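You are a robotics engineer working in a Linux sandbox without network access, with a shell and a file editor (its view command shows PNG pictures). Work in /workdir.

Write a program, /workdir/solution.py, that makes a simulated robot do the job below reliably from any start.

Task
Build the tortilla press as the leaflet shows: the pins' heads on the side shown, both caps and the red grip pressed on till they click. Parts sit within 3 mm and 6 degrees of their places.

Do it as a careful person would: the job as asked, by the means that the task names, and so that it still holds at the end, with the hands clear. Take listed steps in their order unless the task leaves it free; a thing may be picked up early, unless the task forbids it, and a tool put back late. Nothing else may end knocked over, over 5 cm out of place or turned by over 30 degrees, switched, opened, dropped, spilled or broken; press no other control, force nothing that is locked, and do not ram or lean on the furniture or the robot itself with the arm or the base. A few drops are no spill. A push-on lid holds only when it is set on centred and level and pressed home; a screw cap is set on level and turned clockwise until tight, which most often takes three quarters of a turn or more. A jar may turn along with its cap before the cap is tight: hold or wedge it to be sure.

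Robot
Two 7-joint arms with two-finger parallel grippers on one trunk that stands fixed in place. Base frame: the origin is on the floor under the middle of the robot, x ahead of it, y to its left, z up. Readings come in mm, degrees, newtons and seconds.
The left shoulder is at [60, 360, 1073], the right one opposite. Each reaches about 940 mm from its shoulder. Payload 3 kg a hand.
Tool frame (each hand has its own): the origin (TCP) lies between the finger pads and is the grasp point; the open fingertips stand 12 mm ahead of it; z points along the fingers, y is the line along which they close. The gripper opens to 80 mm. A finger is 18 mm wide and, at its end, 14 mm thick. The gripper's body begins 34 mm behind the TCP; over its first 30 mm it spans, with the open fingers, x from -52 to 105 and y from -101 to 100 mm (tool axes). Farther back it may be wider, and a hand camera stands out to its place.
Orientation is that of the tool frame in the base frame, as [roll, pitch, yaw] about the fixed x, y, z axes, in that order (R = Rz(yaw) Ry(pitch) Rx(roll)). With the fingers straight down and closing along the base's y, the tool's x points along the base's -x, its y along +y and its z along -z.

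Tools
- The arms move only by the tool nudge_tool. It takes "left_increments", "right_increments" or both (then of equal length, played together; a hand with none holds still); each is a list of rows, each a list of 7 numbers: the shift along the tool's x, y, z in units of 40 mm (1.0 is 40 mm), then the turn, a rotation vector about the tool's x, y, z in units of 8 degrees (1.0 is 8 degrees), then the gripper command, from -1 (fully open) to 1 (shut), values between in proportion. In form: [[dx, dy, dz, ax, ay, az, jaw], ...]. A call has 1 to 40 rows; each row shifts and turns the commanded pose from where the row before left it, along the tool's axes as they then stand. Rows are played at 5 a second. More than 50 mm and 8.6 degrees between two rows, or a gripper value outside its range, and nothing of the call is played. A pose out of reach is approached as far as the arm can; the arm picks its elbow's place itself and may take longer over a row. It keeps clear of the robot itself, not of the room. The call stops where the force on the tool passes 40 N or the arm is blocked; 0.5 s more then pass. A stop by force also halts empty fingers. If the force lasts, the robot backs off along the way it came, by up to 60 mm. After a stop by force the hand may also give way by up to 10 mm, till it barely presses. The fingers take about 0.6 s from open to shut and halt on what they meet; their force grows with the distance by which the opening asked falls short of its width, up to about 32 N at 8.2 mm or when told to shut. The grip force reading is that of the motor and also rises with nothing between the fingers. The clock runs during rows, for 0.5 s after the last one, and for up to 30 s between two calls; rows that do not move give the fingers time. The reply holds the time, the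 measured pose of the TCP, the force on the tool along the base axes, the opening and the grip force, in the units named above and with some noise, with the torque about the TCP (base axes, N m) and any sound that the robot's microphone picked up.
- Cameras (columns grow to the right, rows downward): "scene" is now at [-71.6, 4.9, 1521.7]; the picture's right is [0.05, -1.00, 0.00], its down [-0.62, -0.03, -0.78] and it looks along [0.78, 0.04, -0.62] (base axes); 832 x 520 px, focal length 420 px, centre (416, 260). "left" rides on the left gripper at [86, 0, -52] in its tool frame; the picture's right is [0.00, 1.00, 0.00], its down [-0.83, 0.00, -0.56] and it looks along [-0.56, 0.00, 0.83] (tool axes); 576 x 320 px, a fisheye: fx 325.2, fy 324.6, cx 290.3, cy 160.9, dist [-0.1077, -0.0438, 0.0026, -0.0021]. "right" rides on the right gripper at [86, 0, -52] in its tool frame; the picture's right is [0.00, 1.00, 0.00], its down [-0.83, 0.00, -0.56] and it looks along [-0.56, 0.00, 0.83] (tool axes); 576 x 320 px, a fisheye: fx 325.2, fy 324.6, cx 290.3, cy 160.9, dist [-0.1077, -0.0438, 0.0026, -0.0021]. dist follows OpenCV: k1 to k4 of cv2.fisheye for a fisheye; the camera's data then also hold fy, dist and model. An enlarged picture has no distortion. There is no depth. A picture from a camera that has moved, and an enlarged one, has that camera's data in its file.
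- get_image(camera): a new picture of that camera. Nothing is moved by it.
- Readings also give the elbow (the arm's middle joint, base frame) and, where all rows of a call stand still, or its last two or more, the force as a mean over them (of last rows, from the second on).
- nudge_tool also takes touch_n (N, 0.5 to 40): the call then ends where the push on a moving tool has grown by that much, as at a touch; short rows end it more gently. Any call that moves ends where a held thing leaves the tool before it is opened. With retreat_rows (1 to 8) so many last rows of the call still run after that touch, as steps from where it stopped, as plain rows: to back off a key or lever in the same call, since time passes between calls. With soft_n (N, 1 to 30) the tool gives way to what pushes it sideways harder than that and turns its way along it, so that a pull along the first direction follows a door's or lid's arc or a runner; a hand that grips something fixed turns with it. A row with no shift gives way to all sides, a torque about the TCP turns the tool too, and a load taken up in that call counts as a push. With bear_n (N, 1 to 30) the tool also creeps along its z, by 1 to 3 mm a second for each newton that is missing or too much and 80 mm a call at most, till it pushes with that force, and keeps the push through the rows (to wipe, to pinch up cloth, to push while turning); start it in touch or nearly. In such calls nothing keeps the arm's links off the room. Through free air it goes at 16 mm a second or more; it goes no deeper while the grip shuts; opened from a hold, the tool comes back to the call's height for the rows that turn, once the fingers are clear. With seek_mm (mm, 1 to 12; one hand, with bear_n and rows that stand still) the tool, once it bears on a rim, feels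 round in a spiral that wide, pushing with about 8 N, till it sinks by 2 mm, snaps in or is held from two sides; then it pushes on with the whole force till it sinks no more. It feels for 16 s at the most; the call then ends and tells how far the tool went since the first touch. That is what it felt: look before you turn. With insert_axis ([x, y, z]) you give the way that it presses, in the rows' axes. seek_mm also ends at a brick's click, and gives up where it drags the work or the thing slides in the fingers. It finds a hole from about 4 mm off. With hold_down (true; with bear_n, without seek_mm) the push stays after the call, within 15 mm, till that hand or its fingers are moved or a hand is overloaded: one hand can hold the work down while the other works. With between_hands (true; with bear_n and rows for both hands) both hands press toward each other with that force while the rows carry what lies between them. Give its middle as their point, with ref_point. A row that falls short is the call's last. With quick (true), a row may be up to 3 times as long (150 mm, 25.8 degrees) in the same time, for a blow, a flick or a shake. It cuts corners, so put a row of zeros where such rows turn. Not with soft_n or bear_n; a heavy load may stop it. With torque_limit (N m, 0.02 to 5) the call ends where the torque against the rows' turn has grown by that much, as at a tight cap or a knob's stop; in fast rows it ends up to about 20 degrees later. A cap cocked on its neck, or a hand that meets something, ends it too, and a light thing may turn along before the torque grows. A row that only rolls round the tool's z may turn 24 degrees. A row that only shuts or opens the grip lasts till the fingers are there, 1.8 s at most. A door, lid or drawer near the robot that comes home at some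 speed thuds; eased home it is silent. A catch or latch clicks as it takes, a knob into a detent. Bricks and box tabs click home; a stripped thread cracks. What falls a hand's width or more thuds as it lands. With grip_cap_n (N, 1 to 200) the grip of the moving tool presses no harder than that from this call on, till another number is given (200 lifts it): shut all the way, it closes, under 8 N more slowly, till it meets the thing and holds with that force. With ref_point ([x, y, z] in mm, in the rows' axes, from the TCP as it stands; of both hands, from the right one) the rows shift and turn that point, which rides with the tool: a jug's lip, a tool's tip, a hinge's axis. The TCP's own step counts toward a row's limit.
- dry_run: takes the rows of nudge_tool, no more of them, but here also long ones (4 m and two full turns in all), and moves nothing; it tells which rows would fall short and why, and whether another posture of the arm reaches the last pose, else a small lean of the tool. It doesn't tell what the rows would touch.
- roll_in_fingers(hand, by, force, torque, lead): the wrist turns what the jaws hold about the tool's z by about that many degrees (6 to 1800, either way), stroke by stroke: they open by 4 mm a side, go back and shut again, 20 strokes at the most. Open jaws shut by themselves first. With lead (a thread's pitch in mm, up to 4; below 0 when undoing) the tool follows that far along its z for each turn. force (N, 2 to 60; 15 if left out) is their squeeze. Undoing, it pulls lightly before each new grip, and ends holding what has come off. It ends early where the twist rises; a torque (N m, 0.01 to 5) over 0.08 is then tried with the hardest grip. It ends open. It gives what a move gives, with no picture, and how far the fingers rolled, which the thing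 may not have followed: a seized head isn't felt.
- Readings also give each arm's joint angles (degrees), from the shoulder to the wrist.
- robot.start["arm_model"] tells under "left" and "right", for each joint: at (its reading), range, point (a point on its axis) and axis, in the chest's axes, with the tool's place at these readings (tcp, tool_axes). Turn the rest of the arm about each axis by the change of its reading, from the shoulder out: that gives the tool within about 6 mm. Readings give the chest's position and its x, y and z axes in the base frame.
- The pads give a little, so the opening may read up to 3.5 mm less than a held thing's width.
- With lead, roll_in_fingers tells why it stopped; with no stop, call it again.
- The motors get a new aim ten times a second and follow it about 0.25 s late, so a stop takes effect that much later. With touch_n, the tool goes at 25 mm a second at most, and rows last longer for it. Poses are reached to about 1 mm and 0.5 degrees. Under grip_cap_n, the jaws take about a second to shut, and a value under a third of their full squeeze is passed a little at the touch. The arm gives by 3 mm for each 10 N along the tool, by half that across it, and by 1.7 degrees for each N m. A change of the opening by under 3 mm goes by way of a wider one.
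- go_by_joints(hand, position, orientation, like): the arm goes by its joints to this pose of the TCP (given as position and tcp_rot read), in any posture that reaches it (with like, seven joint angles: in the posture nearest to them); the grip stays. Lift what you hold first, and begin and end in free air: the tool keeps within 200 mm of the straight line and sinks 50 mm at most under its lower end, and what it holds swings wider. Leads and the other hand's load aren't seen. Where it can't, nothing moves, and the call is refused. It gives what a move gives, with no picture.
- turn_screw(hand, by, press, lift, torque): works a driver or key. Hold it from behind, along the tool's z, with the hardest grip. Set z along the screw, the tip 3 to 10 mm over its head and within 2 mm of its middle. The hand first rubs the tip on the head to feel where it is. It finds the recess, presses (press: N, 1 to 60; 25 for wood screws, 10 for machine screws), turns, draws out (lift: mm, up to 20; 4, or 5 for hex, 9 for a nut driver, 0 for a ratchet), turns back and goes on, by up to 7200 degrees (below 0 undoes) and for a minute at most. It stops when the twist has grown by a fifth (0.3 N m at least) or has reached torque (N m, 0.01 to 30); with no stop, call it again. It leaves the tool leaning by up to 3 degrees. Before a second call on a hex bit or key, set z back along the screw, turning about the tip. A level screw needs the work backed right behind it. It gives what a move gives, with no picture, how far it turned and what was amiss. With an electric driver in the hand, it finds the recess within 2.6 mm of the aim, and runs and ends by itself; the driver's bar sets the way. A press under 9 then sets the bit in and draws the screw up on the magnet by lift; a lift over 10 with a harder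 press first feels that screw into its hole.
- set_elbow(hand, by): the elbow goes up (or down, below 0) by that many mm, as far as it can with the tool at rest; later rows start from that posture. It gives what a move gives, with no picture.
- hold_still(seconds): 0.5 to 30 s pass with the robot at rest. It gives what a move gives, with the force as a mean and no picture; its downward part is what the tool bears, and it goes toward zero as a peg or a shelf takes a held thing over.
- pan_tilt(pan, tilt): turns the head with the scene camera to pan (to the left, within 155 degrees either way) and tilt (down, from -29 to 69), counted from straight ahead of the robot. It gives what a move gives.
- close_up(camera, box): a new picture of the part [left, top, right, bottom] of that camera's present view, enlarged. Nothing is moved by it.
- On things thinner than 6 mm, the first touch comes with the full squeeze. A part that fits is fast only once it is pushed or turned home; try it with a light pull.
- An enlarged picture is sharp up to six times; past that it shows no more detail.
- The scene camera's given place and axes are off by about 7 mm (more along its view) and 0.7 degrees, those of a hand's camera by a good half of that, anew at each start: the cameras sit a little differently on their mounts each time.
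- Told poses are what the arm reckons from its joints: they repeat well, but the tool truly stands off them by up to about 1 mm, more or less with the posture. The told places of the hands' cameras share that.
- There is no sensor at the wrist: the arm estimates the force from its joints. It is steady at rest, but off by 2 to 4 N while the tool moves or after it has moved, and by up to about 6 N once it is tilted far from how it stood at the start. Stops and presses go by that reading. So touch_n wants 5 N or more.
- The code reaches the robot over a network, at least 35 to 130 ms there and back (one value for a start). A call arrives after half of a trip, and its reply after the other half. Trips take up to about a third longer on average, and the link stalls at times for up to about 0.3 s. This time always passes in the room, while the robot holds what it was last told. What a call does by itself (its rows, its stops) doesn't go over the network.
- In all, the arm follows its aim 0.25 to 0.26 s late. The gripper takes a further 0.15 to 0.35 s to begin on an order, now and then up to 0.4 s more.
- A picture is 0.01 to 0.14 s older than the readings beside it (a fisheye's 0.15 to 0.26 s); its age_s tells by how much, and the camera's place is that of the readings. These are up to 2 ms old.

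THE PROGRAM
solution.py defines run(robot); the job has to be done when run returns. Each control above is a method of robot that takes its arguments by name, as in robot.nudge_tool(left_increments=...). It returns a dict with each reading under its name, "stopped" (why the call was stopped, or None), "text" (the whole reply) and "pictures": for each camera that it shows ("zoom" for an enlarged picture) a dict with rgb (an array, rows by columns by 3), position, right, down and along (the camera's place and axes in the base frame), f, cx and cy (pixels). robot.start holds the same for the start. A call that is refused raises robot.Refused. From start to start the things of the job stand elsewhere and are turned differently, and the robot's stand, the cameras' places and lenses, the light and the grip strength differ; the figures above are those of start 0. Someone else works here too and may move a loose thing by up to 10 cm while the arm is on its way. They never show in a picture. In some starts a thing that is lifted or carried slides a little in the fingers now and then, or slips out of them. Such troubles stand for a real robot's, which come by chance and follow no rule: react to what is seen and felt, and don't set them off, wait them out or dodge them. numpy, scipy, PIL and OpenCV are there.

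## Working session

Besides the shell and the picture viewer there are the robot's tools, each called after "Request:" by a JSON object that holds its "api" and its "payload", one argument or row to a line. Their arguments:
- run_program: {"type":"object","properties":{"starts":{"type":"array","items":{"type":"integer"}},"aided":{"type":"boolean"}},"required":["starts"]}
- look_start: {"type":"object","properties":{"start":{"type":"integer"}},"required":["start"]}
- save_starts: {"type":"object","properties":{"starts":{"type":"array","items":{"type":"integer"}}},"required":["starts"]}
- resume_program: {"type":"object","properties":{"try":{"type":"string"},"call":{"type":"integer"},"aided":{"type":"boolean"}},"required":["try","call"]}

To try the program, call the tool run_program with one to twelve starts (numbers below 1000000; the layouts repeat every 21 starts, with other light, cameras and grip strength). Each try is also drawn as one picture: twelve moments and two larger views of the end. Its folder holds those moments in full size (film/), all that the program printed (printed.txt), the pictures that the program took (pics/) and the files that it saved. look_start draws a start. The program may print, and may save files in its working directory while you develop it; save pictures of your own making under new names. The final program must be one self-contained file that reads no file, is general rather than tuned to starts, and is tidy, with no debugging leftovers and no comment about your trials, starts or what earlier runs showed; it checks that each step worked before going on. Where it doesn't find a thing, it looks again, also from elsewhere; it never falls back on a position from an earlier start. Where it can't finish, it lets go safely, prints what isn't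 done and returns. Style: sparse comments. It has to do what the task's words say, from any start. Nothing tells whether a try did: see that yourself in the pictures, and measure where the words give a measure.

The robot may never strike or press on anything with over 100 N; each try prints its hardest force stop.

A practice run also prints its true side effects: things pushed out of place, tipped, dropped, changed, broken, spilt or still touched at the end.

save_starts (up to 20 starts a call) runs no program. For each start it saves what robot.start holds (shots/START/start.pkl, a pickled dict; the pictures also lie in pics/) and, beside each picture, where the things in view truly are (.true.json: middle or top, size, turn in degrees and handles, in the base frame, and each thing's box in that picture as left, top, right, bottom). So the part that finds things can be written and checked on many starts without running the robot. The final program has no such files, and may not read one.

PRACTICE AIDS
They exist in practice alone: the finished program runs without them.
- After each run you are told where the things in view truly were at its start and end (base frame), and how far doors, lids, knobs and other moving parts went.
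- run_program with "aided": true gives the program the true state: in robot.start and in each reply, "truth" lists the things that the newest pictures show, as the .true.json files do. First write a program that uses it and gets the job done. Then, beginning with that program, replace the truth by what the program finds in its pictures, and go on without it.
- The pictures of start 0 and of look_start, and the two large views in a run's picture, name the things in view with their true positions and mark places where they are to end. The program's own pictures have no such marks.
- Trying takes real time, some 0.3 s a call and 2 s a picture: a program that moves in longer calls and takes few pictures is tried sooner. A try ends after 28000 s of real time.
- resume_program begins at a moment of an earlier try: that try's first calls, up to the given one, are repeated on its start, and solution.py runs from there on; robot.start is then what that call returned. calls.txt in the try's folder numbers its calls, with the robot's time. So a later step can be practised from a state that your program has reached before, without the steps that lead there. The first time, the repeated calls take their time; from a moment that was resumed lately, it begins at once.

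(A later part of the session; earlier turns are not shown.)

Request:
{"api": "run_program", "payload": {
  "starts": [136,137,138,139,140,141,142,143,144,145,146,147]
}}

```text
start 136: the program ran to its end; ended at 874 s after 490 calls; force stops 0; side effects: none; picture: runs/056_start136/film.png
truly, at the start (base frame, mm): press base middle [760.0, 13.0, 970.0], turned -1.0 degrees; top plate middle [642.0, 262.0, 940.0], turned 12.0 degrees; pressure block middle [595.0, 560.0, 930.0], turned 10.0 degrees; press lever middle [738.0, -133.0, 926.0], turned 179.0 degrees; pivot pin middle [734.0, -286.0, 930.0], turned 52.0 degrees; pivot pin middle [779.0, -320.0, 930.0], turned 52.0 degrees; lever grip middle [586.0, -199.0, 929.0], turned -167.0 degrees; pin cap middle [622.0, -255.0, 924.0], turned -34.0 degrees; pin cap middle [561.0, -321.0, 924.0], turned 13.0 degrees; tortilla press leaflet middle [879.0, 360.0, 1048.0], turned -90.0 degrees; pin rest middle [748.0, -314.0, 923.0], turned -128.0 degrees
truly, at the end (base frame, mm): press base middle [649.0, 52.0, 970.0], turned -3.0 degrees; top plate middle [631.0, 53.0, 973.0], turned -4.0 degrees; pressure block middle [702.0, 48.0, 983.0], turned -4.0 degrees; press lever middle [638.0, 52.0, 1009.0], turned -5.0 degrees; pivot pin middle [754.0, 43.0, 1008.0], turned -3.0 degrees; pivot pin middle [539.0, 55.0, 977.0], turned -3.0 degrees; lever grip middle [496.0, 61.0, 1009.0], turned -82.0 degrees; pin cap middle [542.0, 102.0, 977.0], turned -3.0 degrees; pin cap middle [757.0, 89.0, 1008.0], turned -3.0 degrees
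truly, parts that move: wrap drawer slides from 0 (shut) to 357 (open) mm: 0 at the start, 0 to 0 on the way, 0 at the end; baking tool drawer slides from 0 (shut) to 357 (open) mm: 0 at the start, 0 to 0 on the way, 0 at the end
Setback: the base is not where it was.
Setback: the right hand did not get to its place (stopped in row 7 (right hand): the held thing left the tool; the commanded pose is now the measured one).
Setback: the left hand did not get to its place (stopped in row 28 (left hand): the held thing left the tool; the commanded pose is now the measured one).
Setback: the left hand did not get to its place (stopped in row 16 (left hand): the held thing left the tool; the commanded pose is now the measured one).
Setback: the left hand did not get to its place (stopped in row 16 (left hand): the held thing left the tool; the commanded pose is now the measured one).
The press is built.

start 137: the program ran to its end; ended at 926 s after 461 calls; force stops 0; side effects: none; picture: runs/056_start137/film.png
truly, at the start (base frame, mm): press base middle [698.0, 74.0, 970.0], turned 170.0 degrees; top plate middle [657.0, 394.0, 940.0], turned 76.0 degrees; pressure block middle [676.0, 585.0, 930.0], turned -136.0 degrees; press lever middle [709.0, -60.0, 926.0], turned -180.0 degrees; pivot pin middle [835.0, -153.0, 930.0], turned 116.0 degrees; pivot pin middle [885.0, -128.0, 930.0], turned 116.0 degrees; lever grip middle [706.0, -154.0, 929.0], turned -153.0 degrees; pin cap middle [754.0, -223.0, 924.0], turned 19.0 degrees; pin cap middle [657.0, -281.0, 924.0], turned 33.0 degrees
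truly, at the end (base frame, mm): press base middle [646.0, 128.0, 970.0], turned 0.0 degrees; top plate middle [629.0, 129.0, 973.0], turned 0.0 degrees; pressure block middle [700.0, 129.0, 983.0], turned 179.0 degrees; press lever middle [636.0, 129.0, 1009.0], turned -2.0 degrees; pivot pin middle [752.0, 126.0, 1008.0], turned 0.0 degrees; pivot pin middle [537.0, 126.0, 977.0], turned -180.0 degrees; lever grip middle [494.0, 128.0, 1009.0], turned 87.0 degrees; pin cap middle [537.0, 172.0, 977.0], turned 0.0 degrees; pin cap middle [751.0, 172.0, 1008.0], turned 0.0 degrees
truly, parts that move: wrap drawer slides from 0 (shut) to 357 (open) mm: 0 at the start, 0 to 0 on the way, 0 at the end; baking tool drawer slides from 0 (shut) to 357 (open) mm: 0 at the start, 0 to 0 on the way, 0 at the end
Setback: the left hand did not get to its place (stopped in row 11 (left hand): the held thing left the tool; the commanded pose is now the measured one).
Setback: the right hand did not get to its place (stopped in row 7 (right hand): the held thing left the tool; the commanded pose is now the measured one).
Setback: the pin is out of reach.
Setback: the pin is out of reach.
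Setback: the right hand did not get to its place (stopped in row 20 (right hand): the held thing left the tool; the commanded pose is now the measured one).
Setback: the right hand did not get to its place (stopped in row 22 (right hand): the held thing left the tool; the commanded pose is now the measured one).
The press is built.

start 138: the program ran to its end; ended at 879 s after 407 calls; force stops 0; side effects: none; picture: runs/056_start138/film.png
truly, at the start (base frame, mm): press base middle [756.0, 135.0, 970.0], turned -7.0 degrees; top plate middle [650.0, 454.0, 940.0], turned -98.0 degrees; pressure block middle [614.0, 660.0, 930.0], turned 48.0 degrees; press lever middle [740.0, -16.0, 926.0], turned 172.0 degrees; pivot pin middle [855.0, -114.0, 930.0], turned 80.0 degrees; pivot pin middle [910.0, -124.0, 930.0], turned 80.0 degrees; lever grip middle [645.0, -94.0, 929.0], turned -165.0 degrees; pin cap middle [724.0, -218.0, 924.0], turned 32.0 degrees; pin cap middle [679.0, -285.0, 924.0], turned -20.0 degrees; pin rest middle [881.0, -132.0, 923.0], turned -100.0 degrees
truly, at the end (base frame, mm): press base middle [644.0, 171.0, 970.0], turned -2.0 degrees; top plate middle [627.0, 171.0, 973.0], turned -3.0 degrees; pressure block middle [699.0, 168.0, 983.0], turned 177.0 degrees; press lever middle [634.0, 171.0, 1009.0], turned -3.0 degrees; pivot pin middle [536.0, 171.0, 977.0], turned -2.0 degrees; pivot pin middle [750.0, 163.0, 1008.0], turned -2.0 degrees; lever grip middle [492.0, 177.0, 1009.0], turned -74.0 degrees; pin cap middle [752.0, 210.0, 1008.0], turned -2.0 degrees; pin cap middle [537.0, 218.0, 977.0], turned -2.0 degrees; fridge door middle [351.0, -719.0, 1262.0], turned to 0.0 degrees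 (shut 0.0, open 112.0)
truly, parts that move: fridge door turns from 0 (shut) to 112 (open) degrees: 0 at the start, 0 to 0 on the way, 0 at the end; wrap drawer slides from 0 (shut) to 357 (open) mm: 0 at the start, 0 to 0 on the way, 0 at the end; baking tool drawer slides from 0 (shut) to 357 (open) mm: 0 at the start, 0 to 0 on the way, 0 at the end
Setback: the lever is not in its place.
The press is built.

start 139: the program ran to its end; ended at 737 s after 369 calls; force stops 0; side effects: none; picture: runs/056_start139/film.png
truly, at the start (base frame, mm): press base middle [822.0, -22.0, 970.0], turned -6.0 degrees; top plate middle [765.0, 238.0, 940.0], turned -96.0 degrees; pressure block middle [740.0, 470.0, 930.0], turned -12.0 degrees; press lever middle [798.0, -172.0, 926.0], turned 177.0 degrees; pivot pin middle [783.0, -332.0, 930.0], turned 104.0 degrees; pivot pin middle [837.0, -318.0, 930.0], turned 104.0 degrees; lever grip middle [690.0, -240.0, 929.0], turned -166.0 degrees; pin cap middle [647.0, -299.0, 924.0], turned -22.0 degrees; pin cap middle [691.0, -409.0, 924.0], turned 10.0 degrees; pin rest middle [813.0, -338.0, 923.0], turned -76.0 degrees
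truly, at the end (base frame, mm): press base middle [738.0, 6.0, 970.0], turned -5.0 degrees; top plate middle [722.0, 8.0, 973.0], turned -5.0 degrees; pressure block middle [793.0, 1.0, 983.0], turned 175.0 degrees; press lever middle [729.0, 7.0, 1009.0], turned -6.0 degrees; pivot pin middle [844.0, -5.0, 1008.0], turned -5.0 degrees; pivot pin middle [630.0, 11.0, 977.0], turned -4.0 degrees; lever grip middle [587.0, 18.0, 1009.0], turned -77.0 degrees; pin cap middle [847.0, 41.0, 1008.0], turned -5.0 degrees; pin cap middle [633.0, 58.0, 977.0], turned -5.0 degrees
truly, parts that move: wrap drawer slides from 0 (shut) to 357 (open) mm: 0 at the start, 0 to 0 on the way, 0 at the end; baking tool drawer slides from 0 (shut) to 357 (open) mm: 0 at the start, 0 to 0 on the way, 0 at the end
Setback: the base is not where it was.
The press is built.

start 140: the program ran to its end; ended at 677 s after 337 calls; force stops 0; side effects: none; picture: runs/056_start140/film.png
truly, at the start (base frame, mm): press base middle [775.0, 21.0, 970.0], turned 178.0 degrees; top plate middle [605.0, 257.0, 940.0], turned 99.0 degrees; pressure block middle [669.0, 452.0, 930.0], turned -158.0 degrees; press lever middle [797.0, -135.0, 926.0], turned 179.0 degrees; pivot pin middle [745.0, -284.0, 930.0], turned 52.0 degrees; pivot pin middle [789.0, -318.0, 930.0], turned 52.0 degrees; lever grip middle [572.0, -123.0, 929.0], turned -179.0 degrees; pin cap middle [637.0, -165.0, 924.0], turned 14.0 degrees; pin cap middle [631.0, -339.0, 924.0], turned 37.0 degrees; pin rest middle [758.0, -312.0, 923.0], turned -128.0 degrees; tortilla press leaflet middle [880.0, 374.0, 1048.0], turned -91.0 degrees
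truly, at the end (base frame, mm): press base middle [639.0, 63.0, 970.0], turned -2.0 degrees; top plate middle [621.0, 64.0, 973.0], turned -2.0 degrees; pressure block middle [692.0, 61.0, 983.0], turned -3.0 degrees; press lever middle [629.0, 64.0, 1009.0], turned -5.0 degrees; pivot pin middle [744.0, 56.0, 1008.0], turned -2.0 degrees; pivot pin middle [530.0, 64.0, 977.0], turned -2.0 degrees; lever grip middle [487.0, 69.0, 1009.0], turned 71.0 degrees; pin cap middle [532.0, 111.0, 977.0], turned -3.0 degrees; pin cap middle [746.0, 102.0, 1008.0], turned -2.0 degrees
truly, parts that move: wrap drawer slides from 0 (shut) to 357 (open) mm: 0 at the start, 0 to 0 on the way, 0 at the end; baking tool drawer slides from 0 (shut) to 357 (open) mm: 0 at the start, 0 to 0 on the way, 0 at the end
The press is built.

start 141: the program ran to its end; ended at 782 s after 383 calls; force stops 0; side effects: none; picture: runs/056_start141/film.png
truly, at the start (base frame, mm): press base middle [755.0, 22.0, 970.0], turned 5.0 degrees; top plate middle [644.0, 267.0, 940.0], turned -69.0 degrees; pressure block middle [664.0, 503.0, 930.0], turned -172.0 degrees; press lever middle [759.0, -127.0, 926.0], turned 179.0 degrees; pivot pin middle [720.0, -308.0, 930.0], turned 102.0 degrees; pivot pin middle [775.0, -296.0, 930.0], turned 102.0 degrees; lever grip middle [617.0, -197.0, 929.0], turned 165.0 degrees; pin cap middle [621.0, -260.0, 924.0], turned -35.0 degrees; pin cap middle [573.0, -279.0, 924.0], turned -6.0 degrees; pin rest middle [750.0, -315.0, 923.0], turned -78.0 degrees; tortilla press leaflet middle [885.0, 365.0, 1048.0], turned -89.0 degrees
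truly, at the end (base frame, mm): press base middle [642.0, 53.0, 970.0], turned -4.0 degrees; top plate middle [624.0, 54.0, 973.0], turned -5.0 degrees; pressure block middle [696.0, 48.0, 983.0], turned 175.0 degrees; press lever middle [631.0, 54.0, 1009.0], turned -2.0 degrees; pivot pin middle [747.0, 42.0, 1008.0], turned -4.0 degrees; pivot pin middle [533.0, 58.0, 977.0], turned 176.0 degrees; lever grip middle [490.0, 64.0, 1009.0], turned 72.0 degrees; pin cap middle [751.0, 89.0, 1008.0], turned -5.0 degrees; pin cap middle [537.0, 105.0, 977.0], turned -4.0 degrees
truly, parts that move: wrap drawer slides from 0 (shut) to 357 (open) mm: 0 at the start, 0 to 0 on the way, 0 at the end; baking tool drawer slides from 0 (shut) to 357 (open) mm: 0 at the start, 0 to 0 on the way, 0 at the end
Setback: the base is not where it was.
Setback: the block is not seen in the hand.
The press is built.

start 142: the program ran to its end; ended at 639 s after 308 calls; force stops 0; side effects: none; picture: runs/056_start142/film.png
truly, at the start (base frame, mm): press base middle [841.0, -30.0, 970.0], turned 2.0 degrees; top plate middle [615.0, 301.0, 940.0], turned -50.0 degrees; pressure block middle [554.0, 102.0, 930.0], turned -108.0 degrees; press lever middle [769.0, -169.0, 926.0], turned 178.0 degrees; pivot pin middle [790.0, -332.0, 930.0], turned 92.0 degrees; pivot pin middle [846.0, -331.0, 930.0], turned 92.0 degrees; lever grip middle [708.0, -234.0, 929.0], turned -167.0 degrees; pin cap middle [585.0, -290.0, 924.0], turned -28.0 degrees; pin cap middle [635.0, -344.0, 924.0], turned 16.0 degrees; tortilla press leaflet middle [870.0, 326.0, 1048.0], turned -92.0 degrees; pin rest middle [818.0, -345.0, 923.0], turned -88.0 degrees
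truly, at the end (base frame, mm): press base middle [642.0, -29.0, 970.0], turned 1.0 degrees; top plate middle [625.0, -29.0, 973.0], turned 1.0 degrees; pressure block middle [696.0, -29.0, 983.0], turned -179.0 degrees; press lever middle [632.0, -29.0, 1009.0], turned 3.0 degrees; pivot pin middle [748.0, -31.0, 1008.0], turned 1.0 degrees; pivot pin middle [534.0, -34.0, 977.0], turned 1.0 degrees; lever grip middle [490.0, -31.0, 1009.0], turned 59.0 degrees; pin cap middle [748.0, 15.0, 1008.0], turned 0.0 degrees; pin cap middle [533.0, 13.0, 977.0], turned 0.0 degrees
truly, parts that move: wrap drawer slides from 0 (shut) to 357 (open) mm: 0 at the start, 0 to 0 on the way, 0 at the end; baking tool drawer slides from 0 (shut) to 357 (open) mm: 0 at the start, 0 to 0 on the way, 0 at the end
The press is built.

start 143: the program ran to its end; ended at 726 s after 225 calls; force stops 0; side effects: none; picture: runs/056_start143/film.png
truly, at the start (base frame, mm): press base middle [811.0, 135.0, 970.0], turned -2.0 degrees; top plate middle [616.0, 406.0, 940.0], turned -79.0 degrees; pressure block middle [708.0, 676.0, 930.0], turned -100.0 degrees; press lever middle [775.0, -26.0, 926.0], turned 176.0 degrees; pivot pin middle [803.0, -201.0, 930.0], turned 94.0 degrees; pivot pin middle [859.0, -197.0, 930.0], turned 94.0 degrees; lever grip middle [738.0, -112.0, 929.0], turned 166.0 degrees; pin cap middle [589.0, -54.0, 924.0], turned -25.0 degrees; pin cap middle [606.0, -107.0, 924.0], turned 18.0 degrees; tortilla press leaflet middle [873.0, 486.0, 1048.0], turned -94.0 degrees
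truly, at the end (base frame, mm): press base middle [739.0, 178.0, 970.0], turned -3.0 degrees; top plate middle [647.0, 326.0, 961.0], turned 89.0 degrees; pressure block middle [708.0, 676.0, 930.0], turned -100.0 degrees; press lever middle [775.0, -26.0, 926.0], turned 176.0 degrees; pivot pin middle [803.0, -201.0, 930.0], turned 94.0 degrees; pivot pin middle [859.0, -197.0, 930.0], turned 94.0 degrees; lever grip middle [738.0, -112.0, 929.0], turned 166.0 degrees; pin cap middle [589.0, -54.0, 924.0], turned -25.0 degrees; pin cap middle [606.0, -107.0, 924.0], turned 18.0 degrees; fridge door middle [351.0, -719.0, 1262.0], turned to 0.0 degrees (shut 0.0, open 112.0)
truly, parts that move: fridge door turns from 0 (shut) to 112 (open) degrees: 0 at the start, 0 to 0 on the way, 0 at the end; wrap drawer slides from 0 (shut) to 357 (open) mm: 0 at the start, 0 to 0 on the way, 0 at the end; baking tool drawer slides from 0 (shut) to 357 (open) mm: 0 at the start, 0 to 0 on the way, 0 at the end
Setback: the base is not where it was.
Setback: no plate is to be seen.
Setback: no plate is to be seen.
Setback: no plate is to be seen.
Setback: no plate is to be seen.
Setback: no plate is to be seen.
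Setback: no plate is to be seen.
Setback: no plate is to be seen.
Setback: no plate is to be seen.
Not in place: plate, low pin, low cap, block, lever, high pin, high cap, grip.

start 144: the program ran to its end; ended at 616 s after 307 calls; force stops 0; side effects: none; picture: runs/056_start144/film.png
truly, at the start (base frame, mm): press base middle [808.0, -21.0, 970.0], turned -6.0 degrees; top plate middle [650.0, 270.0, 940.0], turned 169.0 degrees; pressure block middle [704.0, 480.0, 930.0], turned -26.0 degrees; press lever middle [728.0, -166.0, 926.0], turned 177.0 degrees; pivot pin middle [719.0, -368.0, 930.0], turned 127.0 degrees; pivot pin middle [763.0, -335.0, 930.0], turned 127.0 degrees; lever grip middle [596.0, -253.0, 929.0], turned -178.0 degrees; pin cap middle [611.0, -298.0, 924.0], turned -18.0 degrees; pin cap middle [629.0, -417.0, 924.0], turned -10.0 degrees; pin rest middle [749.0, -362.0, 923.0], turned -53.0 degrees
truly, at the end (base frame, mm): press base middle [645.0, 17.0, 970.0], turned -3.0 degrees; top plate middle [629.0, 18.0, 973.0], turned -4.0 degrees; pressure block middle [700.0, 14.0, 983.0], turned 176.0 degrees; press lever middle [635.0, 18.0, 1009.0], turned -4.0 degrees; pivot pin middle [751.0, 8.0, 1008.0], turned -3.0 degrees; pivot pin middle [537.0, 20.0, 977.0], turned -3.0 degrees; lever grip middle [493.0, 26.0, 1009.0], turned -74.0 degrees; pin cap middle [754.0, 54.0, 1008.0], turned -3.0 degrees; pin cap middle [539.0, 66.0, 977.0], turned -3.0 degrees
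truly, parts that move: wrap drawer slides from 0 (shut) to 357 (open) mm: 0 at the start, 0 to 0 on the way, 0 at the end; baking tool drawer slides from 0 (shut) to 357 (open) mm: 0 at the start, 0 to 0 on the way, 0 at the end
Setback: the base is not where it was.
The press is built.

start 145: the program ran to its end; ended at 645 s after 330 calls; force stops 0; side effects: none; picture: runs/056_start145/film.png
truly, at the start (base frame, mm): press base middle [768.0, 24.0, 970.0], turned 3.0 degrees; top plate middle [643.0, 291.0, 940.0], turned -89.0 degrees; pressure block middle [641.0, 530.0, 930.0], turned -176.0 degrees; press lever middle [714.0, -117.0, 926.0], turned 175.0 degrees; pivot pin middle [830.0, -298.0, 930.0], turned 98.0 degrees; pivot pin middle [885.0, -290.0, 930.0], turned 98.0 degrees; lever grip middle [707.0, -221.0, 929.0], turned 155.0 degrees; pin cap middle [542.0, -250.0, 924.0], turned 34.0 degrees; pin cap middle [619.0, -281.0, 924.0], turned -12.0 degrees; tortilla press leaflet middle [856.0, 382.0, 1048.0], turned -88.0 degrees
truly, at the end (base frame, mm): press base middle [653.0, 67.0, 970.0], turned -3.0 degrees; top plate middle [636.0, 69.0, 973.0], turned -3.0 degrees; pressure block middle [707.0, 64.0, 983.0], turned -4.0 degrees; press lever middle [644.0, 68.0, 1009.0], turned -5.0 degrees; pivot pin middle [545.0, 71.0, 977.0], turned -3.0 degrees; pivot pin middle [759.0, 58.0, 1008.0], turned -3.0 degrees; lever grip middle [502.0, 76.0, 1009.0], turned -29.0 degrees; pin cap middle [547.0, 117.0, 977.0], turned -3.0 degrees; pin cap middle [761.0, 105.0, 1008.0], turned -3.0 degrees
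truly, parts that move: wrap drawer slides from 0 (shut) to 357 (open) mm: 0 at the start, 0 to 0 on the way, 0 at the end; baking tool drawer slides from 0 (shut) to 357 (open) mm: 0 at the start, 0 to 0 on the way, 0 at the end
The press is built.

start 146: the program ran to its end; ended at 1134 s after 398 calls; force stops 0; side effects: none; picture: runs/056_start146/film.png
truly, at the start (base frame, mm): press base middle [810.0, 34.0, 970.0], turned 2.0 degrees; top plate middle [634.0, 273.0, 940.0], turned 21.0 degrees; pressure block middle [570.0, 541.0, 930.0], turned 66.0 degrees; press lever middle [719.0, -99.0, 926.0], turned 178.0 degrees; pivot pin middle [712.0, -266.0, 930.0], turned 72.0 degrees; pivot pin middle [765.0, -284.0, 930.0], turned 72.0 degrees; lever grip middle [582.0, -195.0, 929.0], turned 166.0 degrees; pin cap middle [599.0, -277.0, 924.0], turned 19.0 degrees; pin cap middle [670.0, -374.0, 924.0], turned 14.0 degrees; pin rest middle [734.0, -288.0, 923.0], turned -108.0 degrees
truly, at the end (base frame, mm): press base middle [641.0, 83.0, 970.0], turned -3.0 degrees; top plate middle [624.0, 85.0, 973.0], turned -3.0 degrees; pressure block middle [695.0, 81.0, 983.0], turned 177.0 degrees; press lever middle [631.0, 84.0, 1009.0], turned -5.0 degrees; pivot pin middle [532.0, 86.0, 977.0], turned -3.0 degrees; pivot pin middle [763.0, -291.0, 930.0], turned -18.0 degrees; lever grip middle [582.0, -195.0, 929.0], turned 166.0 degrees; pin cap middle [599.0, -277.0, 924.0], turned 19.0 degrees; pin cap middle [534.0, 133.0, 977.0], turned -3.0 degrees
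truly, parts that move: wrap drawer slides from 0 (shut) to 357 (open) mm: 0 at the start, 0 to 0 on the way, 0 at the end; baking tool drawer slides from 0 (shut) to 357 (open) mm: 0 at the start, 0 to 0 on the way, 0 at the end
Setback: the right hand did not get to its place (stopped in row 11 (right hand): the held thing left the tool; the commanded pose is now the measured one).
Setback: the left hand did not get to its place (stopped in row 21 (left hand): the held thing left the tool; the commanded pose is now the measured one).
Setback: the pin is not where it was.
Setback: the pin is not where it was.
Setback: the pin is not where it was.
Setback: the pin is not where it was.
Setback: the pin is not where it was.
Setback: the pin is not where it was.
Setback: the pin is not where it was.
Setback: the pin is not where it was.
Setback: the pin is not where it was.
Not in place: high pin, high cap, grip.

start 147: the program ran to its end; ended at 1022 s after 503 calls; force stops 0; side effects: none; picture: runs/056_start147/film.png
truly, at the start (base frame, mm): press base middle [703.0, -32.0, 970.0], turned 178.0 degrees; top plate middle [627.0, 227.0, 940.0], turned -2.0 degrees; pressure block middle [667.0, 412.0, 930.0], turned 157.0 degrees; press lever middle [718.0, -171.0, 926.0], turned -174.0 degrees; pivot pin middle [788.0, -319.0, 930.0], turned 62.0 degrees; pivot pin middle [838.0, -345.0, 930.0], turned 62.0 degrees; lever grip middle [742.0, -232.0, 929.0], turned -178.0 degrees; pin cap middle [580.0, -319.0, 924.0], turned -16.0 degrees; pin cap middle [551.0, -361.0, 924.0], turned 18.0 degrees; tortilla press leaflet middle [882.0, 303.0, 1048.0], turned -90.0 degrees; pin rest middle [807.0, -344.0, 923.0], turned -118.0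 degrees
truly, at the end (base frame, mm): press base middle [642.0, 21.0, 970.0], turned 0.0 degrees; top plate middle [624.0, 21.0, 973.0], turned 0.0 degrees; pressure block middle [695.0, 21.0, 983.0], turned -1.0 degrees; press lever middle [631.0, 22.0, 1009.0], turned 1.0 degrees; pivot pin middle [747.0, 18.0, 1008.0], turned 0.0 degrees; pivot pin middle [533.0, 18.0, 977.0], turned 0.0 degrees; lever grip middle [489.0, 22.0, 1009.0], turned -72.0 degrees; pin cap middle [747.0, 65.0, 1008.0], turned 180.0 degrees; pin cap middle [533.0, 65.0, 977.0], turned -1.0 degrees
truly, parts that move: wrap drawer slides from 0 (shut) to 357 (open) mm: 0 at the start, 0 to 0 on the way, 0 at the end; baking tool drawer slides from 0 (shut) to 357 (open) mm: 0 at the start, 0 to 0 on the way, 0 at the end
Setback: the left hand did not get to its place (stopped in row 7 (left hand): the held thing left the tool; the commanded pose is now the measured one).
Setback: the left hand did not get to its place (stopped in row 9 (left hand): the held thing left the tool; the commanded pose is now the measured one).
Setback: the right hand did not get to its place (stopped in row 8 (right hand): the held thing left the tool; the commanded pose is now the measured one).
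Setback: the left hand did not get to its place (stopped in row 20 (left hand): the held thing left the tool; the commanded pose is now the measured one).
The press is built.
```

View /workdir/runs/056_start143/film.png

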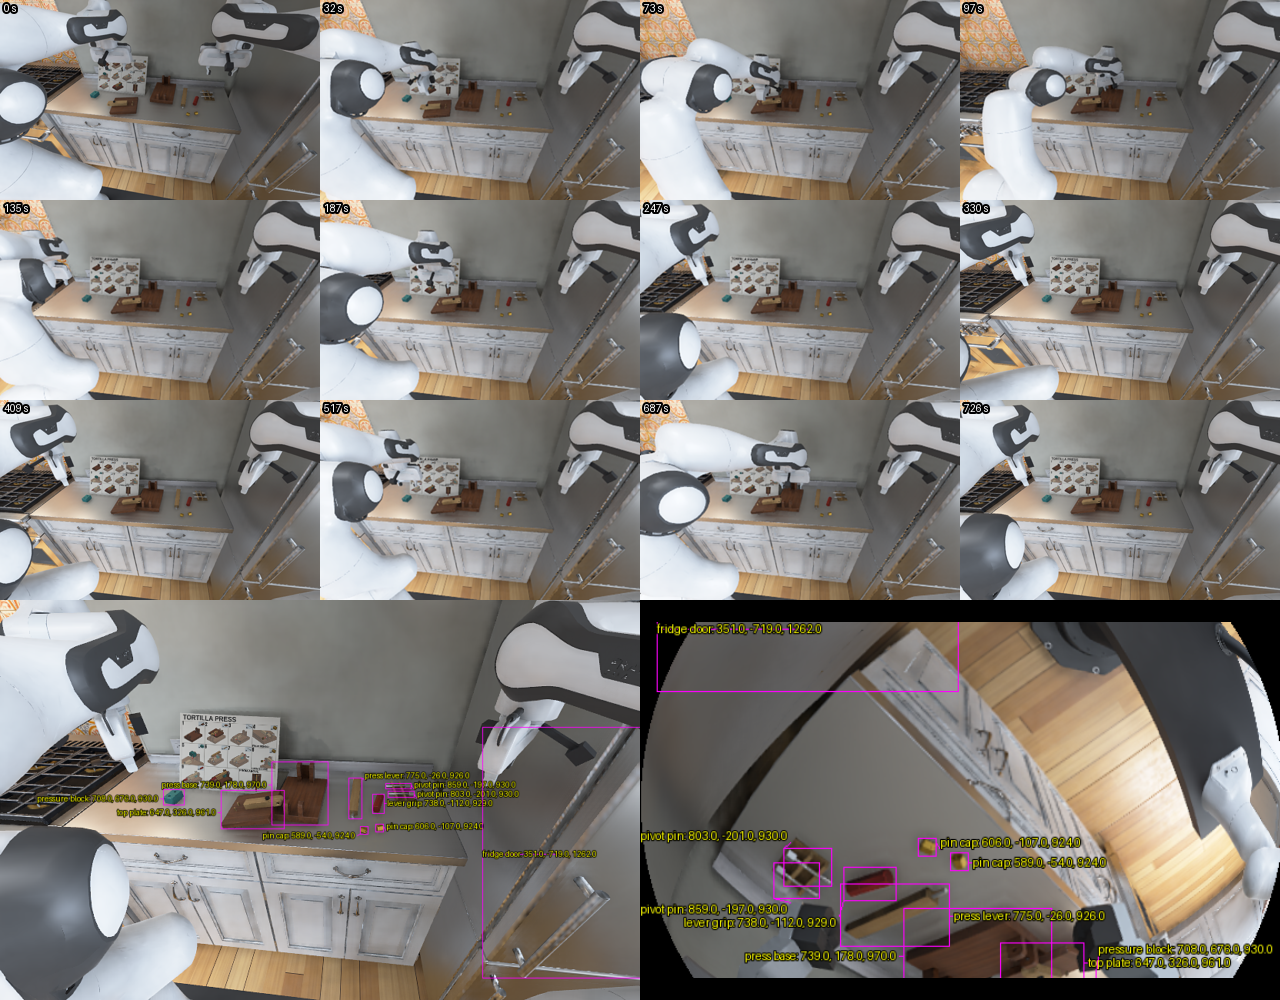

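```bash
cd /workdir && ls runs/056_start143 runs/056_start143/film; ls runs/056_start143/pics | wc -l; head -70 runs/056_start143/calls.txt | cut -c1-170
```

```text
runs/056_start143:
calls.txt
film
film.png
pics
printed.txt
solution.py

runs/056_start143/film:
00_0s.png
01_32s.png
02_73s.png
03_97s.png
04_135s.png
05_187s.png
06_247s.png
07_330s.png
08_409s.png
09_517s.png
10_687s.png
11_726s.png
236
1 2.8 s nudge_tool
2 3.9 s pan_tilt
3 4.0 s close_up
4 4.2 s close_up
5 4.5 s get_image
6 4.6 s close_up
7 4.8 s close_up
8 5.0 s close_up
9 11.7 s nudge_tool
10 11.8 s close_up
11 12.3 s close_up
12 12.4 s close_up
13 15.6 s nudge_tool
14 15.7 s close_up
15 25.4 s nudge_tool
16 25.5 s close_up
17 32.5 s nudge_tool
18 32.5 s close_up
19 32.8 s close_up
20 35.5 s nudge_tool
21 35.6 s close_up
22 35.9 s close_up
23 37.8 s nudge_tool
24 39.6 s nudge_tool
25 42.4 s nudge_tool
26 43.4 s nudge_tool
27 45.5 s nudge_tool
28 46.7 s nudge_tool
29 48.6 s nudge_tool
30 55.8 s nudge_tool
31 55.9 s close_up
32 55.9 s close_up
33 56.1 s close_up
34 58.1 s nudge_tool
35 58.2 s close_up
36 66.2 s nudge_tool
37 67.8 s nudge_tool
38 68.8 s nudge_tool
39 70.4 s nudge_tool
40 72.5 s nudge_tool
41 73.9 s nudge_tool
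42 76.5 s nudge_tool
43 79.0 s nudge_tool
44 81.2 s go_by_joints
45 84.8 s nudge_tool
46 84.9 s get_image
47 85.0 s close_up
48 85.2 s close_up
49 85.4 s close_up
50 96.5 s nudge_tool
51 96.6 s close_up
52 99.3 s nudge_tool
53 99.4 s close_up
54 106.5 s nudge_tool
55 106.6 s close_up
56 115.5 s nudge_tool
57 115.5 s close_up
58 124.9 s nudge_tool
59 125.0 s close_up
60 135.0 s nudge_tool
61 135.0 s close_up
62 143.9 s nudge_tool
63 146.9 s nudge_tool
64 147.0 s close_up
65 155.9 s nudge_tool
66 156.0 s close_up
67 164.7 s nudge_tool
68 164.8 s get_image
69 165.0 s close_up
70 165.3 s close_up
```

View /workdir/runs/056_start146/film.png

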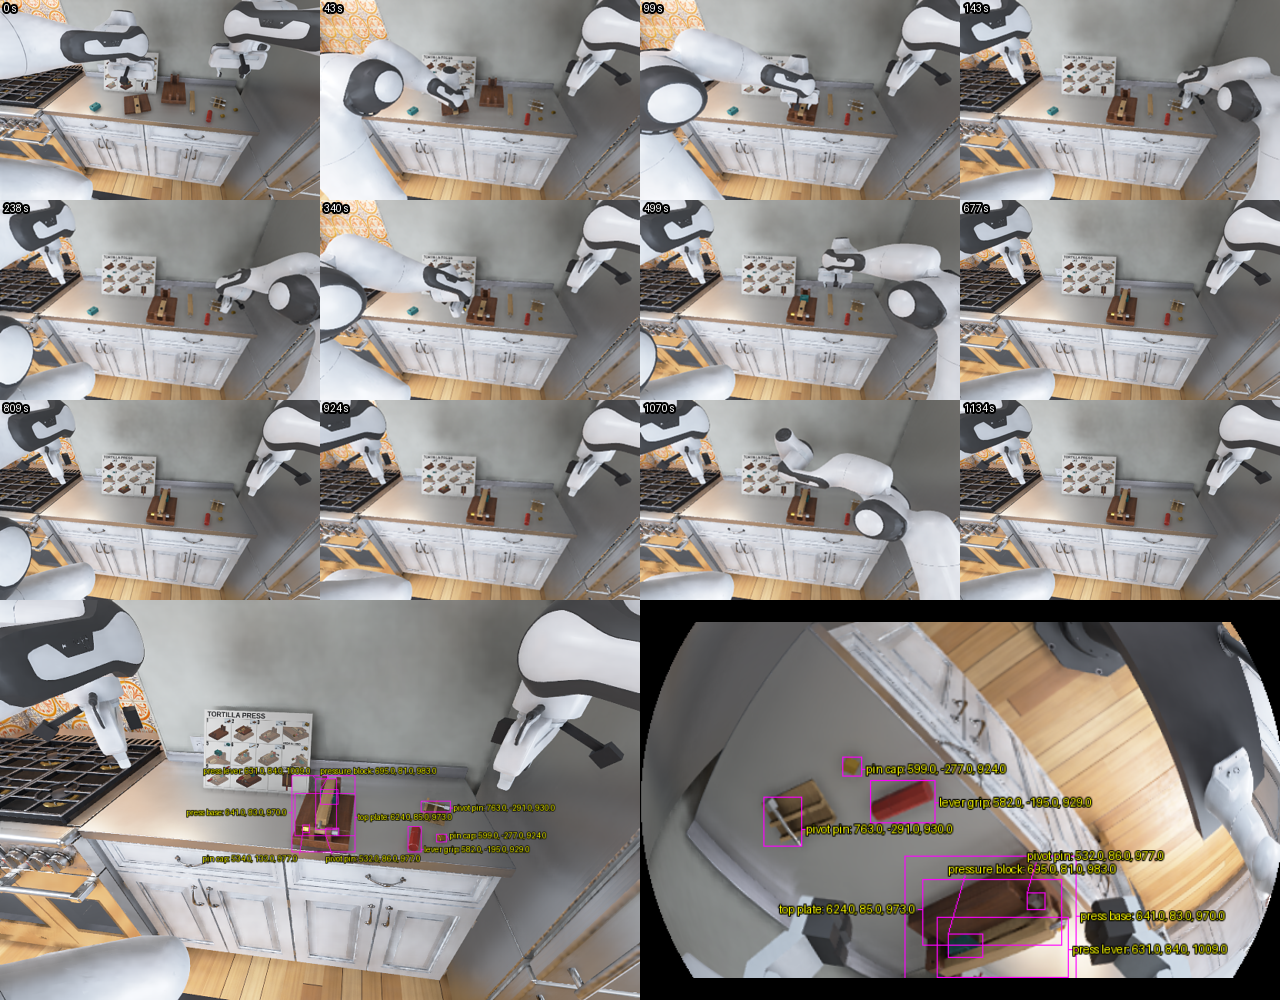

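```bash
cd /workdir && cat src/c_room.py
```

```text
# ---------------------------------------------------------------- the counter and what lies on it

COUNTER_HEIGHT, COUNTER_DEPTH = 915, 480
TINTS = {'base': 'brown', 'plate': 'brown', 'block': 'teal', 'lever': 'beech', 'grip': 'red', 'rest': 'beech',
         'cap': 'brass', 'pin': 'steel'}
# For a part that has fallen on others: the steps in which it is shifted and turned, and its greatest slant.
PROPPED = {'plate': (10, 9, 36), 'lever': (6, 6, 18), 'block': (3.5, 15, 45), 'grip': (4, 10, 40), 'pin': (3.5, 10, 40),
           'cap': (2, 15, 30)}
PIN_SLOTS = [frame((0, y, 14.7)) for y in (-28, 28)]


def stances(kind):
    """The ways in which a part can lie on a level face; the usual one comes first."""
    usual = frame((0, 0, SHAPES[kind].height))
    return {'pin': [frame((0, 0, 7.4), rot(Y * 4))],
            'cap': [usual, frame((0, 0, 10), rot(Y * 90)), frame((0, 0, 10), rot(Y * -90))],
            'block': [usual, frame((0, 0, 20), rot(Y * 90)), frame((0, 0, 28), rot(X * 90))],
            'lever': [usual, frame((0, 0, 16), rot(X * 90))]}.get(kind, [usual])


def camera_pose(picture):
    axes = Rotation.from_matrix(np.c_[picture['right'], picture['down'], picture['along']]).as_matrix()
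    return frame(picture['position'], axes)


class Room:
    """What is known of the counter and the things on it."""

    def __init__(self):
        kinds = ['leaflet', 'base', 'plate', 'block', 'lever', 'grip', 'rest', 'cap', 'cap', 'pin', 'pin']
        self.things = [Thing(kind) for kind in kinds]
        self.leaflet, self.base, self.plate, _, _, _, self.rest = self.things[:7]
        self.top, self.front, self.right = COUNTER_HEIGHT, None, None
        self.misses = []

    def known(self, *but):
        return [t for t in self.things if t.local is not None and t not in but]

    def others(self, thing):
        return [t for t in self.known(thing) if t.carrier is not thing]

    def floor_at(self, x, y):
        """The height of what lies under a point: the counter, the base or the plate on it."""
        slabs = [t for t in (self.base, self.plate) if t.local is not None
                 and t.shape.solids[0].distance(apply(inv(t.pose), [[x, y, t.pose[2, 3] + 10]]))[0] < 0]
        return max([self.top] + [t.pose[2, 3] + t.shape.solids[0].hi[2] for t in slabs])

    def landings(self, thing, shifts, step):
        """A function for the moves that bring a pose, from each of these shifts, down on what lies there."""
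        def cells(points):
            return np.round(points[:, :2] / 2).astype(np.int32)

        heights = np.full((1000, 1000), self.top, np.float32)
        solids = [apply(t.pose, s.edges[:, 0]) for t in self.others(thing) for s in t.shape.solids]
        for points in sorted(solids, key=lambda p: p[:, 2].max()):
            cv2.fillConvexPoly(heights, cv2.convexHull(cells(points + 1000 * Y)), points[:, 2].max())
        # The shifts are coarse, so a part may also have passed what it only just touches.
        reliefs = heights, cv2.erode(heights, np.ones((int(step + 2) | 1,) * 2))
        body = thing.shape.solids[0]
        faces = hull_points(*np.c_[body.lo, body.hi].ravel(), 13, 0)[:, :3]
        surface = np.vstack([thinned(thing.shape.skin, 70), faces[body.distance(faces) < 1]])

        def moves(T):
            points = apply(T, surface).astype(np.float32)
            index = (cells(shifts) @ (1, 1000))[:, None] + cells(points + 1000 * Y) @ (1, 1000)
            drops = [(relief.take(index, mode='clip') - points[:, 2]).max(1) for relief in reliefs]
            return np.vstack([shifts + np.outer(drops[0], Z), (shifts + np.outer(drops[1], Z))[drops[1] < drops[0]]])
        return moves

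    def is_propped(self, thing, T):
        """Whether a part that has been in a hand rests on something other than a floor."""
        x, y, z = apply(T, thing.shape.centre)
        heights = [apply(stance, thing.shape.centre)[2] for stance in stances(thing.kind)]
        return thing.handled and abs(z - self.floor_at(x, y) - heights).min() > 2.5

    def cover(self, thing, riders_only=False):
        """What may hide a thing, for any pose that it is tried in."""
        def shapes(T):
            return [(t.shape, T @ t.local if t.carrier is thing else t.pose) for t in self.known(thing)
                    if t.carrier is thing or not riders_only]
        return shapes

    def find_counter(self, shot):
        """The front edge is the long line that has the widest blank stretch behind it; it ends at the right corner."""
        xs, ys = np.arange(330, 1000, 2.0), np.arange(550, -800, -2.0)
        strength = cv2.dilate(edge_maps(shot.from_above(shot.rgb, xs, ys, self.top))[4], np.ones((3, 1)))
        strength *= shot.inside(shot.project(grid(xs, ys, [self.top]))).reshape(strength.shape)
        rows, columns = np.indices(strength.shape, np.float32)
        sheared = np.array([shot.sample(strength, np.dstack([columns, rows + slope * ys / 2]))
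                            for slope in np.linspace(-0.06, 0.06, 31)])
        lines = np.percentile(sheared[..., ys > -300], 25, axis=2)
        marked = np.r_[np.flatnonzero(lines.max(0) > 0.25), len(xs)]
        if len(marked) < 2 or np.diff(marked).max() < 100:
            raise Setback('the edge of the counter is not in view')
        last = marked[np.diff(marked).argmax()]
        near = slice(max(last - 5, 0), last + 1)
        slope, row = np.unravel_index(sheared[:, near][..., ys > -300].mean(2).argmax(), lines[:, near].shape)
        line = sheared[slope, near][row]
        self.front, self.right = xs[near][row], ys[np.where(ys > -200, 0, line - 0.2).cumsum().argmax()]
        if self.right < ys[-1] + 80:
            raise Setback('the end of the counter is not in view')

    def settle(self, shots, thing, T, reach, slack=1.0):
        """Fits the pose of a thing that lies on something; slack is how well its height is known."""
        slack, tilt = (4, 4) if self.is_propped(thing, T) else (slack, 2.5 if thing.kind == 'pin' else 0.3)
        return fit(shots, thing.shape, T, (10, 10, slack, tilt, tilt, 5), reach, cover=self.cover(thing))

    def match(self, shot, thing, guess, reach, turn, slack=1.0):
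        """The best pose near a guess, and a merit from 0 to 1."""
        shape = thing.shape
        step = max(min(shape.radius / 9, 4.5) * (1 if reach > 12 else 0.6), 1.5 / shot.scale(guess[None, :3, 3]))
        yaws = spread(turn, min(np.degrees(1.3 * step / shape.radius), 8))
        shifts = grid(spread(reach, step), spread(reach, step), [0])
        found = search(shot, shape, [turned(guess, Z * a) for a in yaws], shifts, step,
                       self.cover(thing, turn > 20))

        def best_of(starts, blur):
            fits = ((self.settle([shot], thing, T, blur, slack), score) for score, T in starts)
            return max(((T, np.sqrt(score * support)) for (T, support), score in fits), key=lambda f: f[1])

        top = found[0][0]
        T, merit = best_of([f for f in found if f[0] >= 0.8 * top], step)
        if thing.kind == 'pin' and merit < 0.7 and 3 < turn < 30:
            # The shaft mirrors the counter, so that its edges may be fainter than others beside it.
            fan = [turned(T, Z * a, apply(T, X * -40)) for a in (-12, -8, -4, 0, 4, 8, 12)]
            T, merit = best_of([(top, U) for U in [guess, *fan]], 1.2)
        return T, merit

    def match_propped(self, shot, thing, point, slanted):
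        """The best pose near the line of sight to a point for a part that has fallen on others, and its merit."""
        shape, ray = thing.shape, point - shot.pose[:3, 3]
        step, angle, slant = PROPPED[thing.kind]
        tips = grid(spread(slant, angle), spread(slant, angle), [0])
        tips = rot(tips[(abs(tips[:, :2]).min(1) <= angle) & (tips.any(1) == slanted)])
        turns = [rot(Z * yaw) @ tip @ stance[:3, :3]
                 for yaw in range(0, 360, angle) for tip in tips for stance in stances(thing.kind)]
        reach, ahead = 0.35 * shape.radius + 9, unit(ray * (X + Y))
        shifts = grid(spread(reach - 60 * ray @ ahead / ray[2], step), spread(reach, step))
        shifts = shifts @ [ahead, np.cross(Z, ahead)]
        guesses = [frame(point - R @ shape.centre, R) for R in turns]
        best, play = (guesses[0], 0), (10, 10, 3, 5, 5, 5) if slanted else (10, 10, 0.5, 0.5, 0.5, 5)
        for _, T in search(shot, shape, guesses, shifts, step, keep=6, landings=self.landings(thing, shifts, step)):
            T, merit = self.match(shot, thing, fit([shot], shape, T, play, step, cover=self.cover(thing))[0], 2, 1)
            if self.is_plausible(shot, thing, T):
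                best = max(best, (T, merit - 0.04 * slanted), key=lambda b: b[1])
        return best

    def reconsider(self, shot, thing, reach, slack):
        """As match, but for a thing seen only from afar: it may lie the other way round, on another side or aslant."""
        T, shape = thing.pose, thing.shape
        middle, whole = apply(T, shape.centre), reach > shape.radius / 8

        def better(found, handicap=0.0):
            return found if found[1] - handicap > best[1] else best

        best = self.match(shot, thing, T, reach, reach, slack)
        if whole and thing.kind != 'lever':
            reverse = turned(T, (T[:3, 2] if thing.kind == 'cap' else Z) * 180, middle)
            best = better(self.match(shot, thing, reverse, max(reach, shape.radius / 4), reach, slack))
        if best[1] < 0.65 and len(stances(thing.kind)) > 1:
            spot = level(*middle[:2], self.floor_at(*middle[:2]))
            best = better(max((self.match(shot, thing, spot @ stance, reach, 180, slack)
                               for stance in stances(thing.kind)), key=lambda found: found[1]), 0.08)
        for slanted in (False, True) if thing.handled and whole else ():
            if best[1] < (0.7 if slanted or not self.is_propped(thing, best[0]) else 1):
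                best = better(self.match_propped(shot, thing, middle, slanted))
        if whole and thing.kind == 'lever':
            reverse = self.match(shot, thing, best[0] @ frame(X * 28, rot(Z * 180)), 5, 1, slack)
            if self.stub_seen(shot, thing, reverse[0]) > self.stub_seen(shot, thing, best[0]) + 0.15:
                return reverse
        return best

    def stub_seen(self, shot, lever, T):
        """From above, only the steel stub tells the lever's ends apart."""
        cover = [(lever.shape, T), *self.cover(lever)(T)]
        return fit([shot], SHAPES['stub'], T, [0.3] * 6, 1, cover=lambda _: cover)[1]

    def spots(self, shot, thing, z, tint, count=4):
        """Where the picture has the colour of a thing, apart from the things that are accounted for."""
        free = np.ones(shot.rgb.shape[:2], np.float32)
        for other in self.others(thing):
            for solid in other.shape.solids:
                outline = cv2.convexHull(shot.project(apply(other.pose, solid.edges[:, 0])).astype(np.int32))
                if solid.colour in (None, tint) or (tint == 'steel' and not thing.handled):
                    cv2.fillConvexPoly(free, outline, 0)
                elif tint == 'steel':
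                    cv2.polylines(free, [outline], True, 0, 3)
        xs, ys = self.front + np.arange(0, COUNTER_DEPTH, 2.0), np.arange(self.right, 900, 2.0)
        view = shot.from_above(shot.rgb, xs, ys, z)
        heat = likeness(chroma(view) - shot.grey, tint)
        heat *= shot.from_above(cv2.erode(free, np.ones((7, 7)), borderValue=0), xs, ys, z)
        edgy = np.max(edge_maps(view), 0)
        heat *= edgy if thing.kind == 'pin' else np.minimum(cv2.GaussianBlur(edgy, (0, 0), 12) * 25, 1)
        heat = cv2.GaussianBlur(heat, (0, 0), thing.shape.radius / 5, borderType=cv2.BORDER_CONSTANT)
        for _ in range(count):
            i, j = np.unravel_index(heat.argmax(), heat.shape)
            yield xs[i], ys[j]
            cv2.circle(heat, (int(j), int(i)), int(thing.shape.radius / 2.5 + 4), 0, -1)

    def is_plausible(self, shot, thing, T):
        """Whether a pose is in view, before the wall and clear of the other things."""
        middle = apply(T, thing.shape.centre)
        if middle[0] > self.front + COUNTER_DEPTH or not shot.inside(shot.project(middle)):
            return False
        return all(t.shape.distance(apply(inv(t.pose) @ T, thing.shape.skin)).min() > -7
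                   and norm(t.pose[:3, 3] - T[:3, 3]) > 16 for t in self.others(thing))

    def guesses(self, shot, thing):
        """Poses to start from when a thing could be anywhere, each with how far to shift and turn it."""
        if thing.kind == 'leaflet':
            for y in range(0, 800, 160):
                yield level(self.front + 285, y, self.top), 90, 4
            return
        if thing.kind == 'pin' and self.rest.local is not None:
            for slot in PIN_SLOTS:
                yield self.rest.pose @ slot, 6, 4
        for stance in stances(thing.kind):
            height = apply(stance, thing.shape.centre)[2] if thing.shape.radius < 100 else 25
            for x, y in self.spots(shot, thing, self.top + height, TINTS[thing.kind]):
                yield level(x, y, self.top) @ stance, 0.35 * thing.shape.radius + 9, 180
        if thing.kind in ('cap', 'pin', 'block', 'grip'):
            for slab, stance in itertools.product((self.plate, self.base), stances(thing.kind)):
                if slab.local is not None:
                    z = slab.pose[2, 3] + slab.shape.solids[0].hi[2]
                    for x, y in self.spots(shot, thing, z + stance[2, 3], TINTS[thing.kind]):
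                        if abs(self.floor_at(x, y) - z) < 1:
                            yield level(x, y, z) @ stance, 0.35 * thing.shape.radius + 9, 180

    def candidates(self, shot, thing, slack):
        """Poses with their merits. A part that has been in a hand may have fallen on others."""
        z, tints = self.top + 35, [TINTS.get(thing.kind)] + ['beech'] * (thing is self.plate)
        spots = [self.spots(shot, thing, z, tint, 3) for tint in tints if thing.handled]
        points = [np.array([x, y, z]) for ranked in zip(*spots) for x, y in ranked]
        yield from (self.match_propped(shot, thing, point, False) for point in points)
        yield from (self.match(shot, thing, *guess, slack) for guess in self.guesses(shot, thing))
        yield from (self.match_propped(shot, thing, point, True) for point in points[:2])

    def times_missed(self, thing, T):
        return sum(kind == thing.kind and norm(point - T[:3, 3]) < 10 for kind, point in self.misses)

    def find(self, shot, thing, slack, close=False):
        """Looks for a thing all over a picture, but not where closer looks have missed it time and again."""
        best, before = (None, 0.45), thing.local
        thing.lose()
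        if thing is self.rest and not any(t.kind == 'pin' for t in self.known()):
            thing.shape = SHAPES['full rest']
        for T, merit in self.candidates(shot, thing, slack):
            if merit > best[1] and self.is_plausible(shot, thing, T) and self.times_missed(thing, T) < 2 + close:
                best = T, merit
            if best[1] > (0.55 if thing.kind == 'pin' else 0.68):
                break
        thing.shape = SHAPES[thing.kind]
        thing.local = before if best[0] is None and thing in (self.base, self.leaflet) else best[0]
        return best[0] is not None

    def survey(self, shot, slack=0.25):
        """Confirms where the loose things were, and looks all over the counter for those that are not there."""
        loose = [t for t in self.things if t.carrier is None]
        if self.plate.handled and self.plate.local is None:
            self.find(shot, self.plate, slack)  # It may hide much of the base.
        lost = [t for t in loose if t.local is None]
        for thing in [t for t in loose if t not in lost]:
            T, merit = self.match(shot, thing, thing.pose, 8, 3, slack)
            if merit < 0.52 or self.times_missed(thing, T) > 1:
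                lost.append(thing)
            elif apart(T, thing.pose)[0] > 8:
                thing.pose = T
        for thing in lost:
            if thing not in (self.base, self.leaflet):
                thing.lose()
        for thing in sorted(lost, key=self.things.index):
            self.find(shot, thing, slack)

    def rest_under(self, pin):
        """The pose of the rest as a pin in one of its slots has it; None if the pin lies elsewhere."""
        poses = (level(*pin.pose[:2, 3], self.top + slot[2, 3], yaw_of(pin.pose)) @ inv(slot) for slot in PIN_SLOTS)
        return next((T for T in poses if self.rest.local is not None and max(apart(T, self.rest.pose)) < 10), None)

    def on_rest(self):
        return [t for t in self.known() if t.kind == 'pin' and self.rest_under(t) is not None]

    def register(self, shot, seen):
        """The error in the pose of the scene camera, from where its picture puts the base and where that truly is."""
        T, _ = fit([shot], self.base.shape, seen, (6, 6, 9, 0.6, 0.6, 0.6), 2, shot.pose[:3, :3],
                   self.base.pose, shot.pose[:3, 3], self.cover(self.base))
        return inv(shot.pose) @ self.base.pose @ inv(T) @ shot.pose
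```

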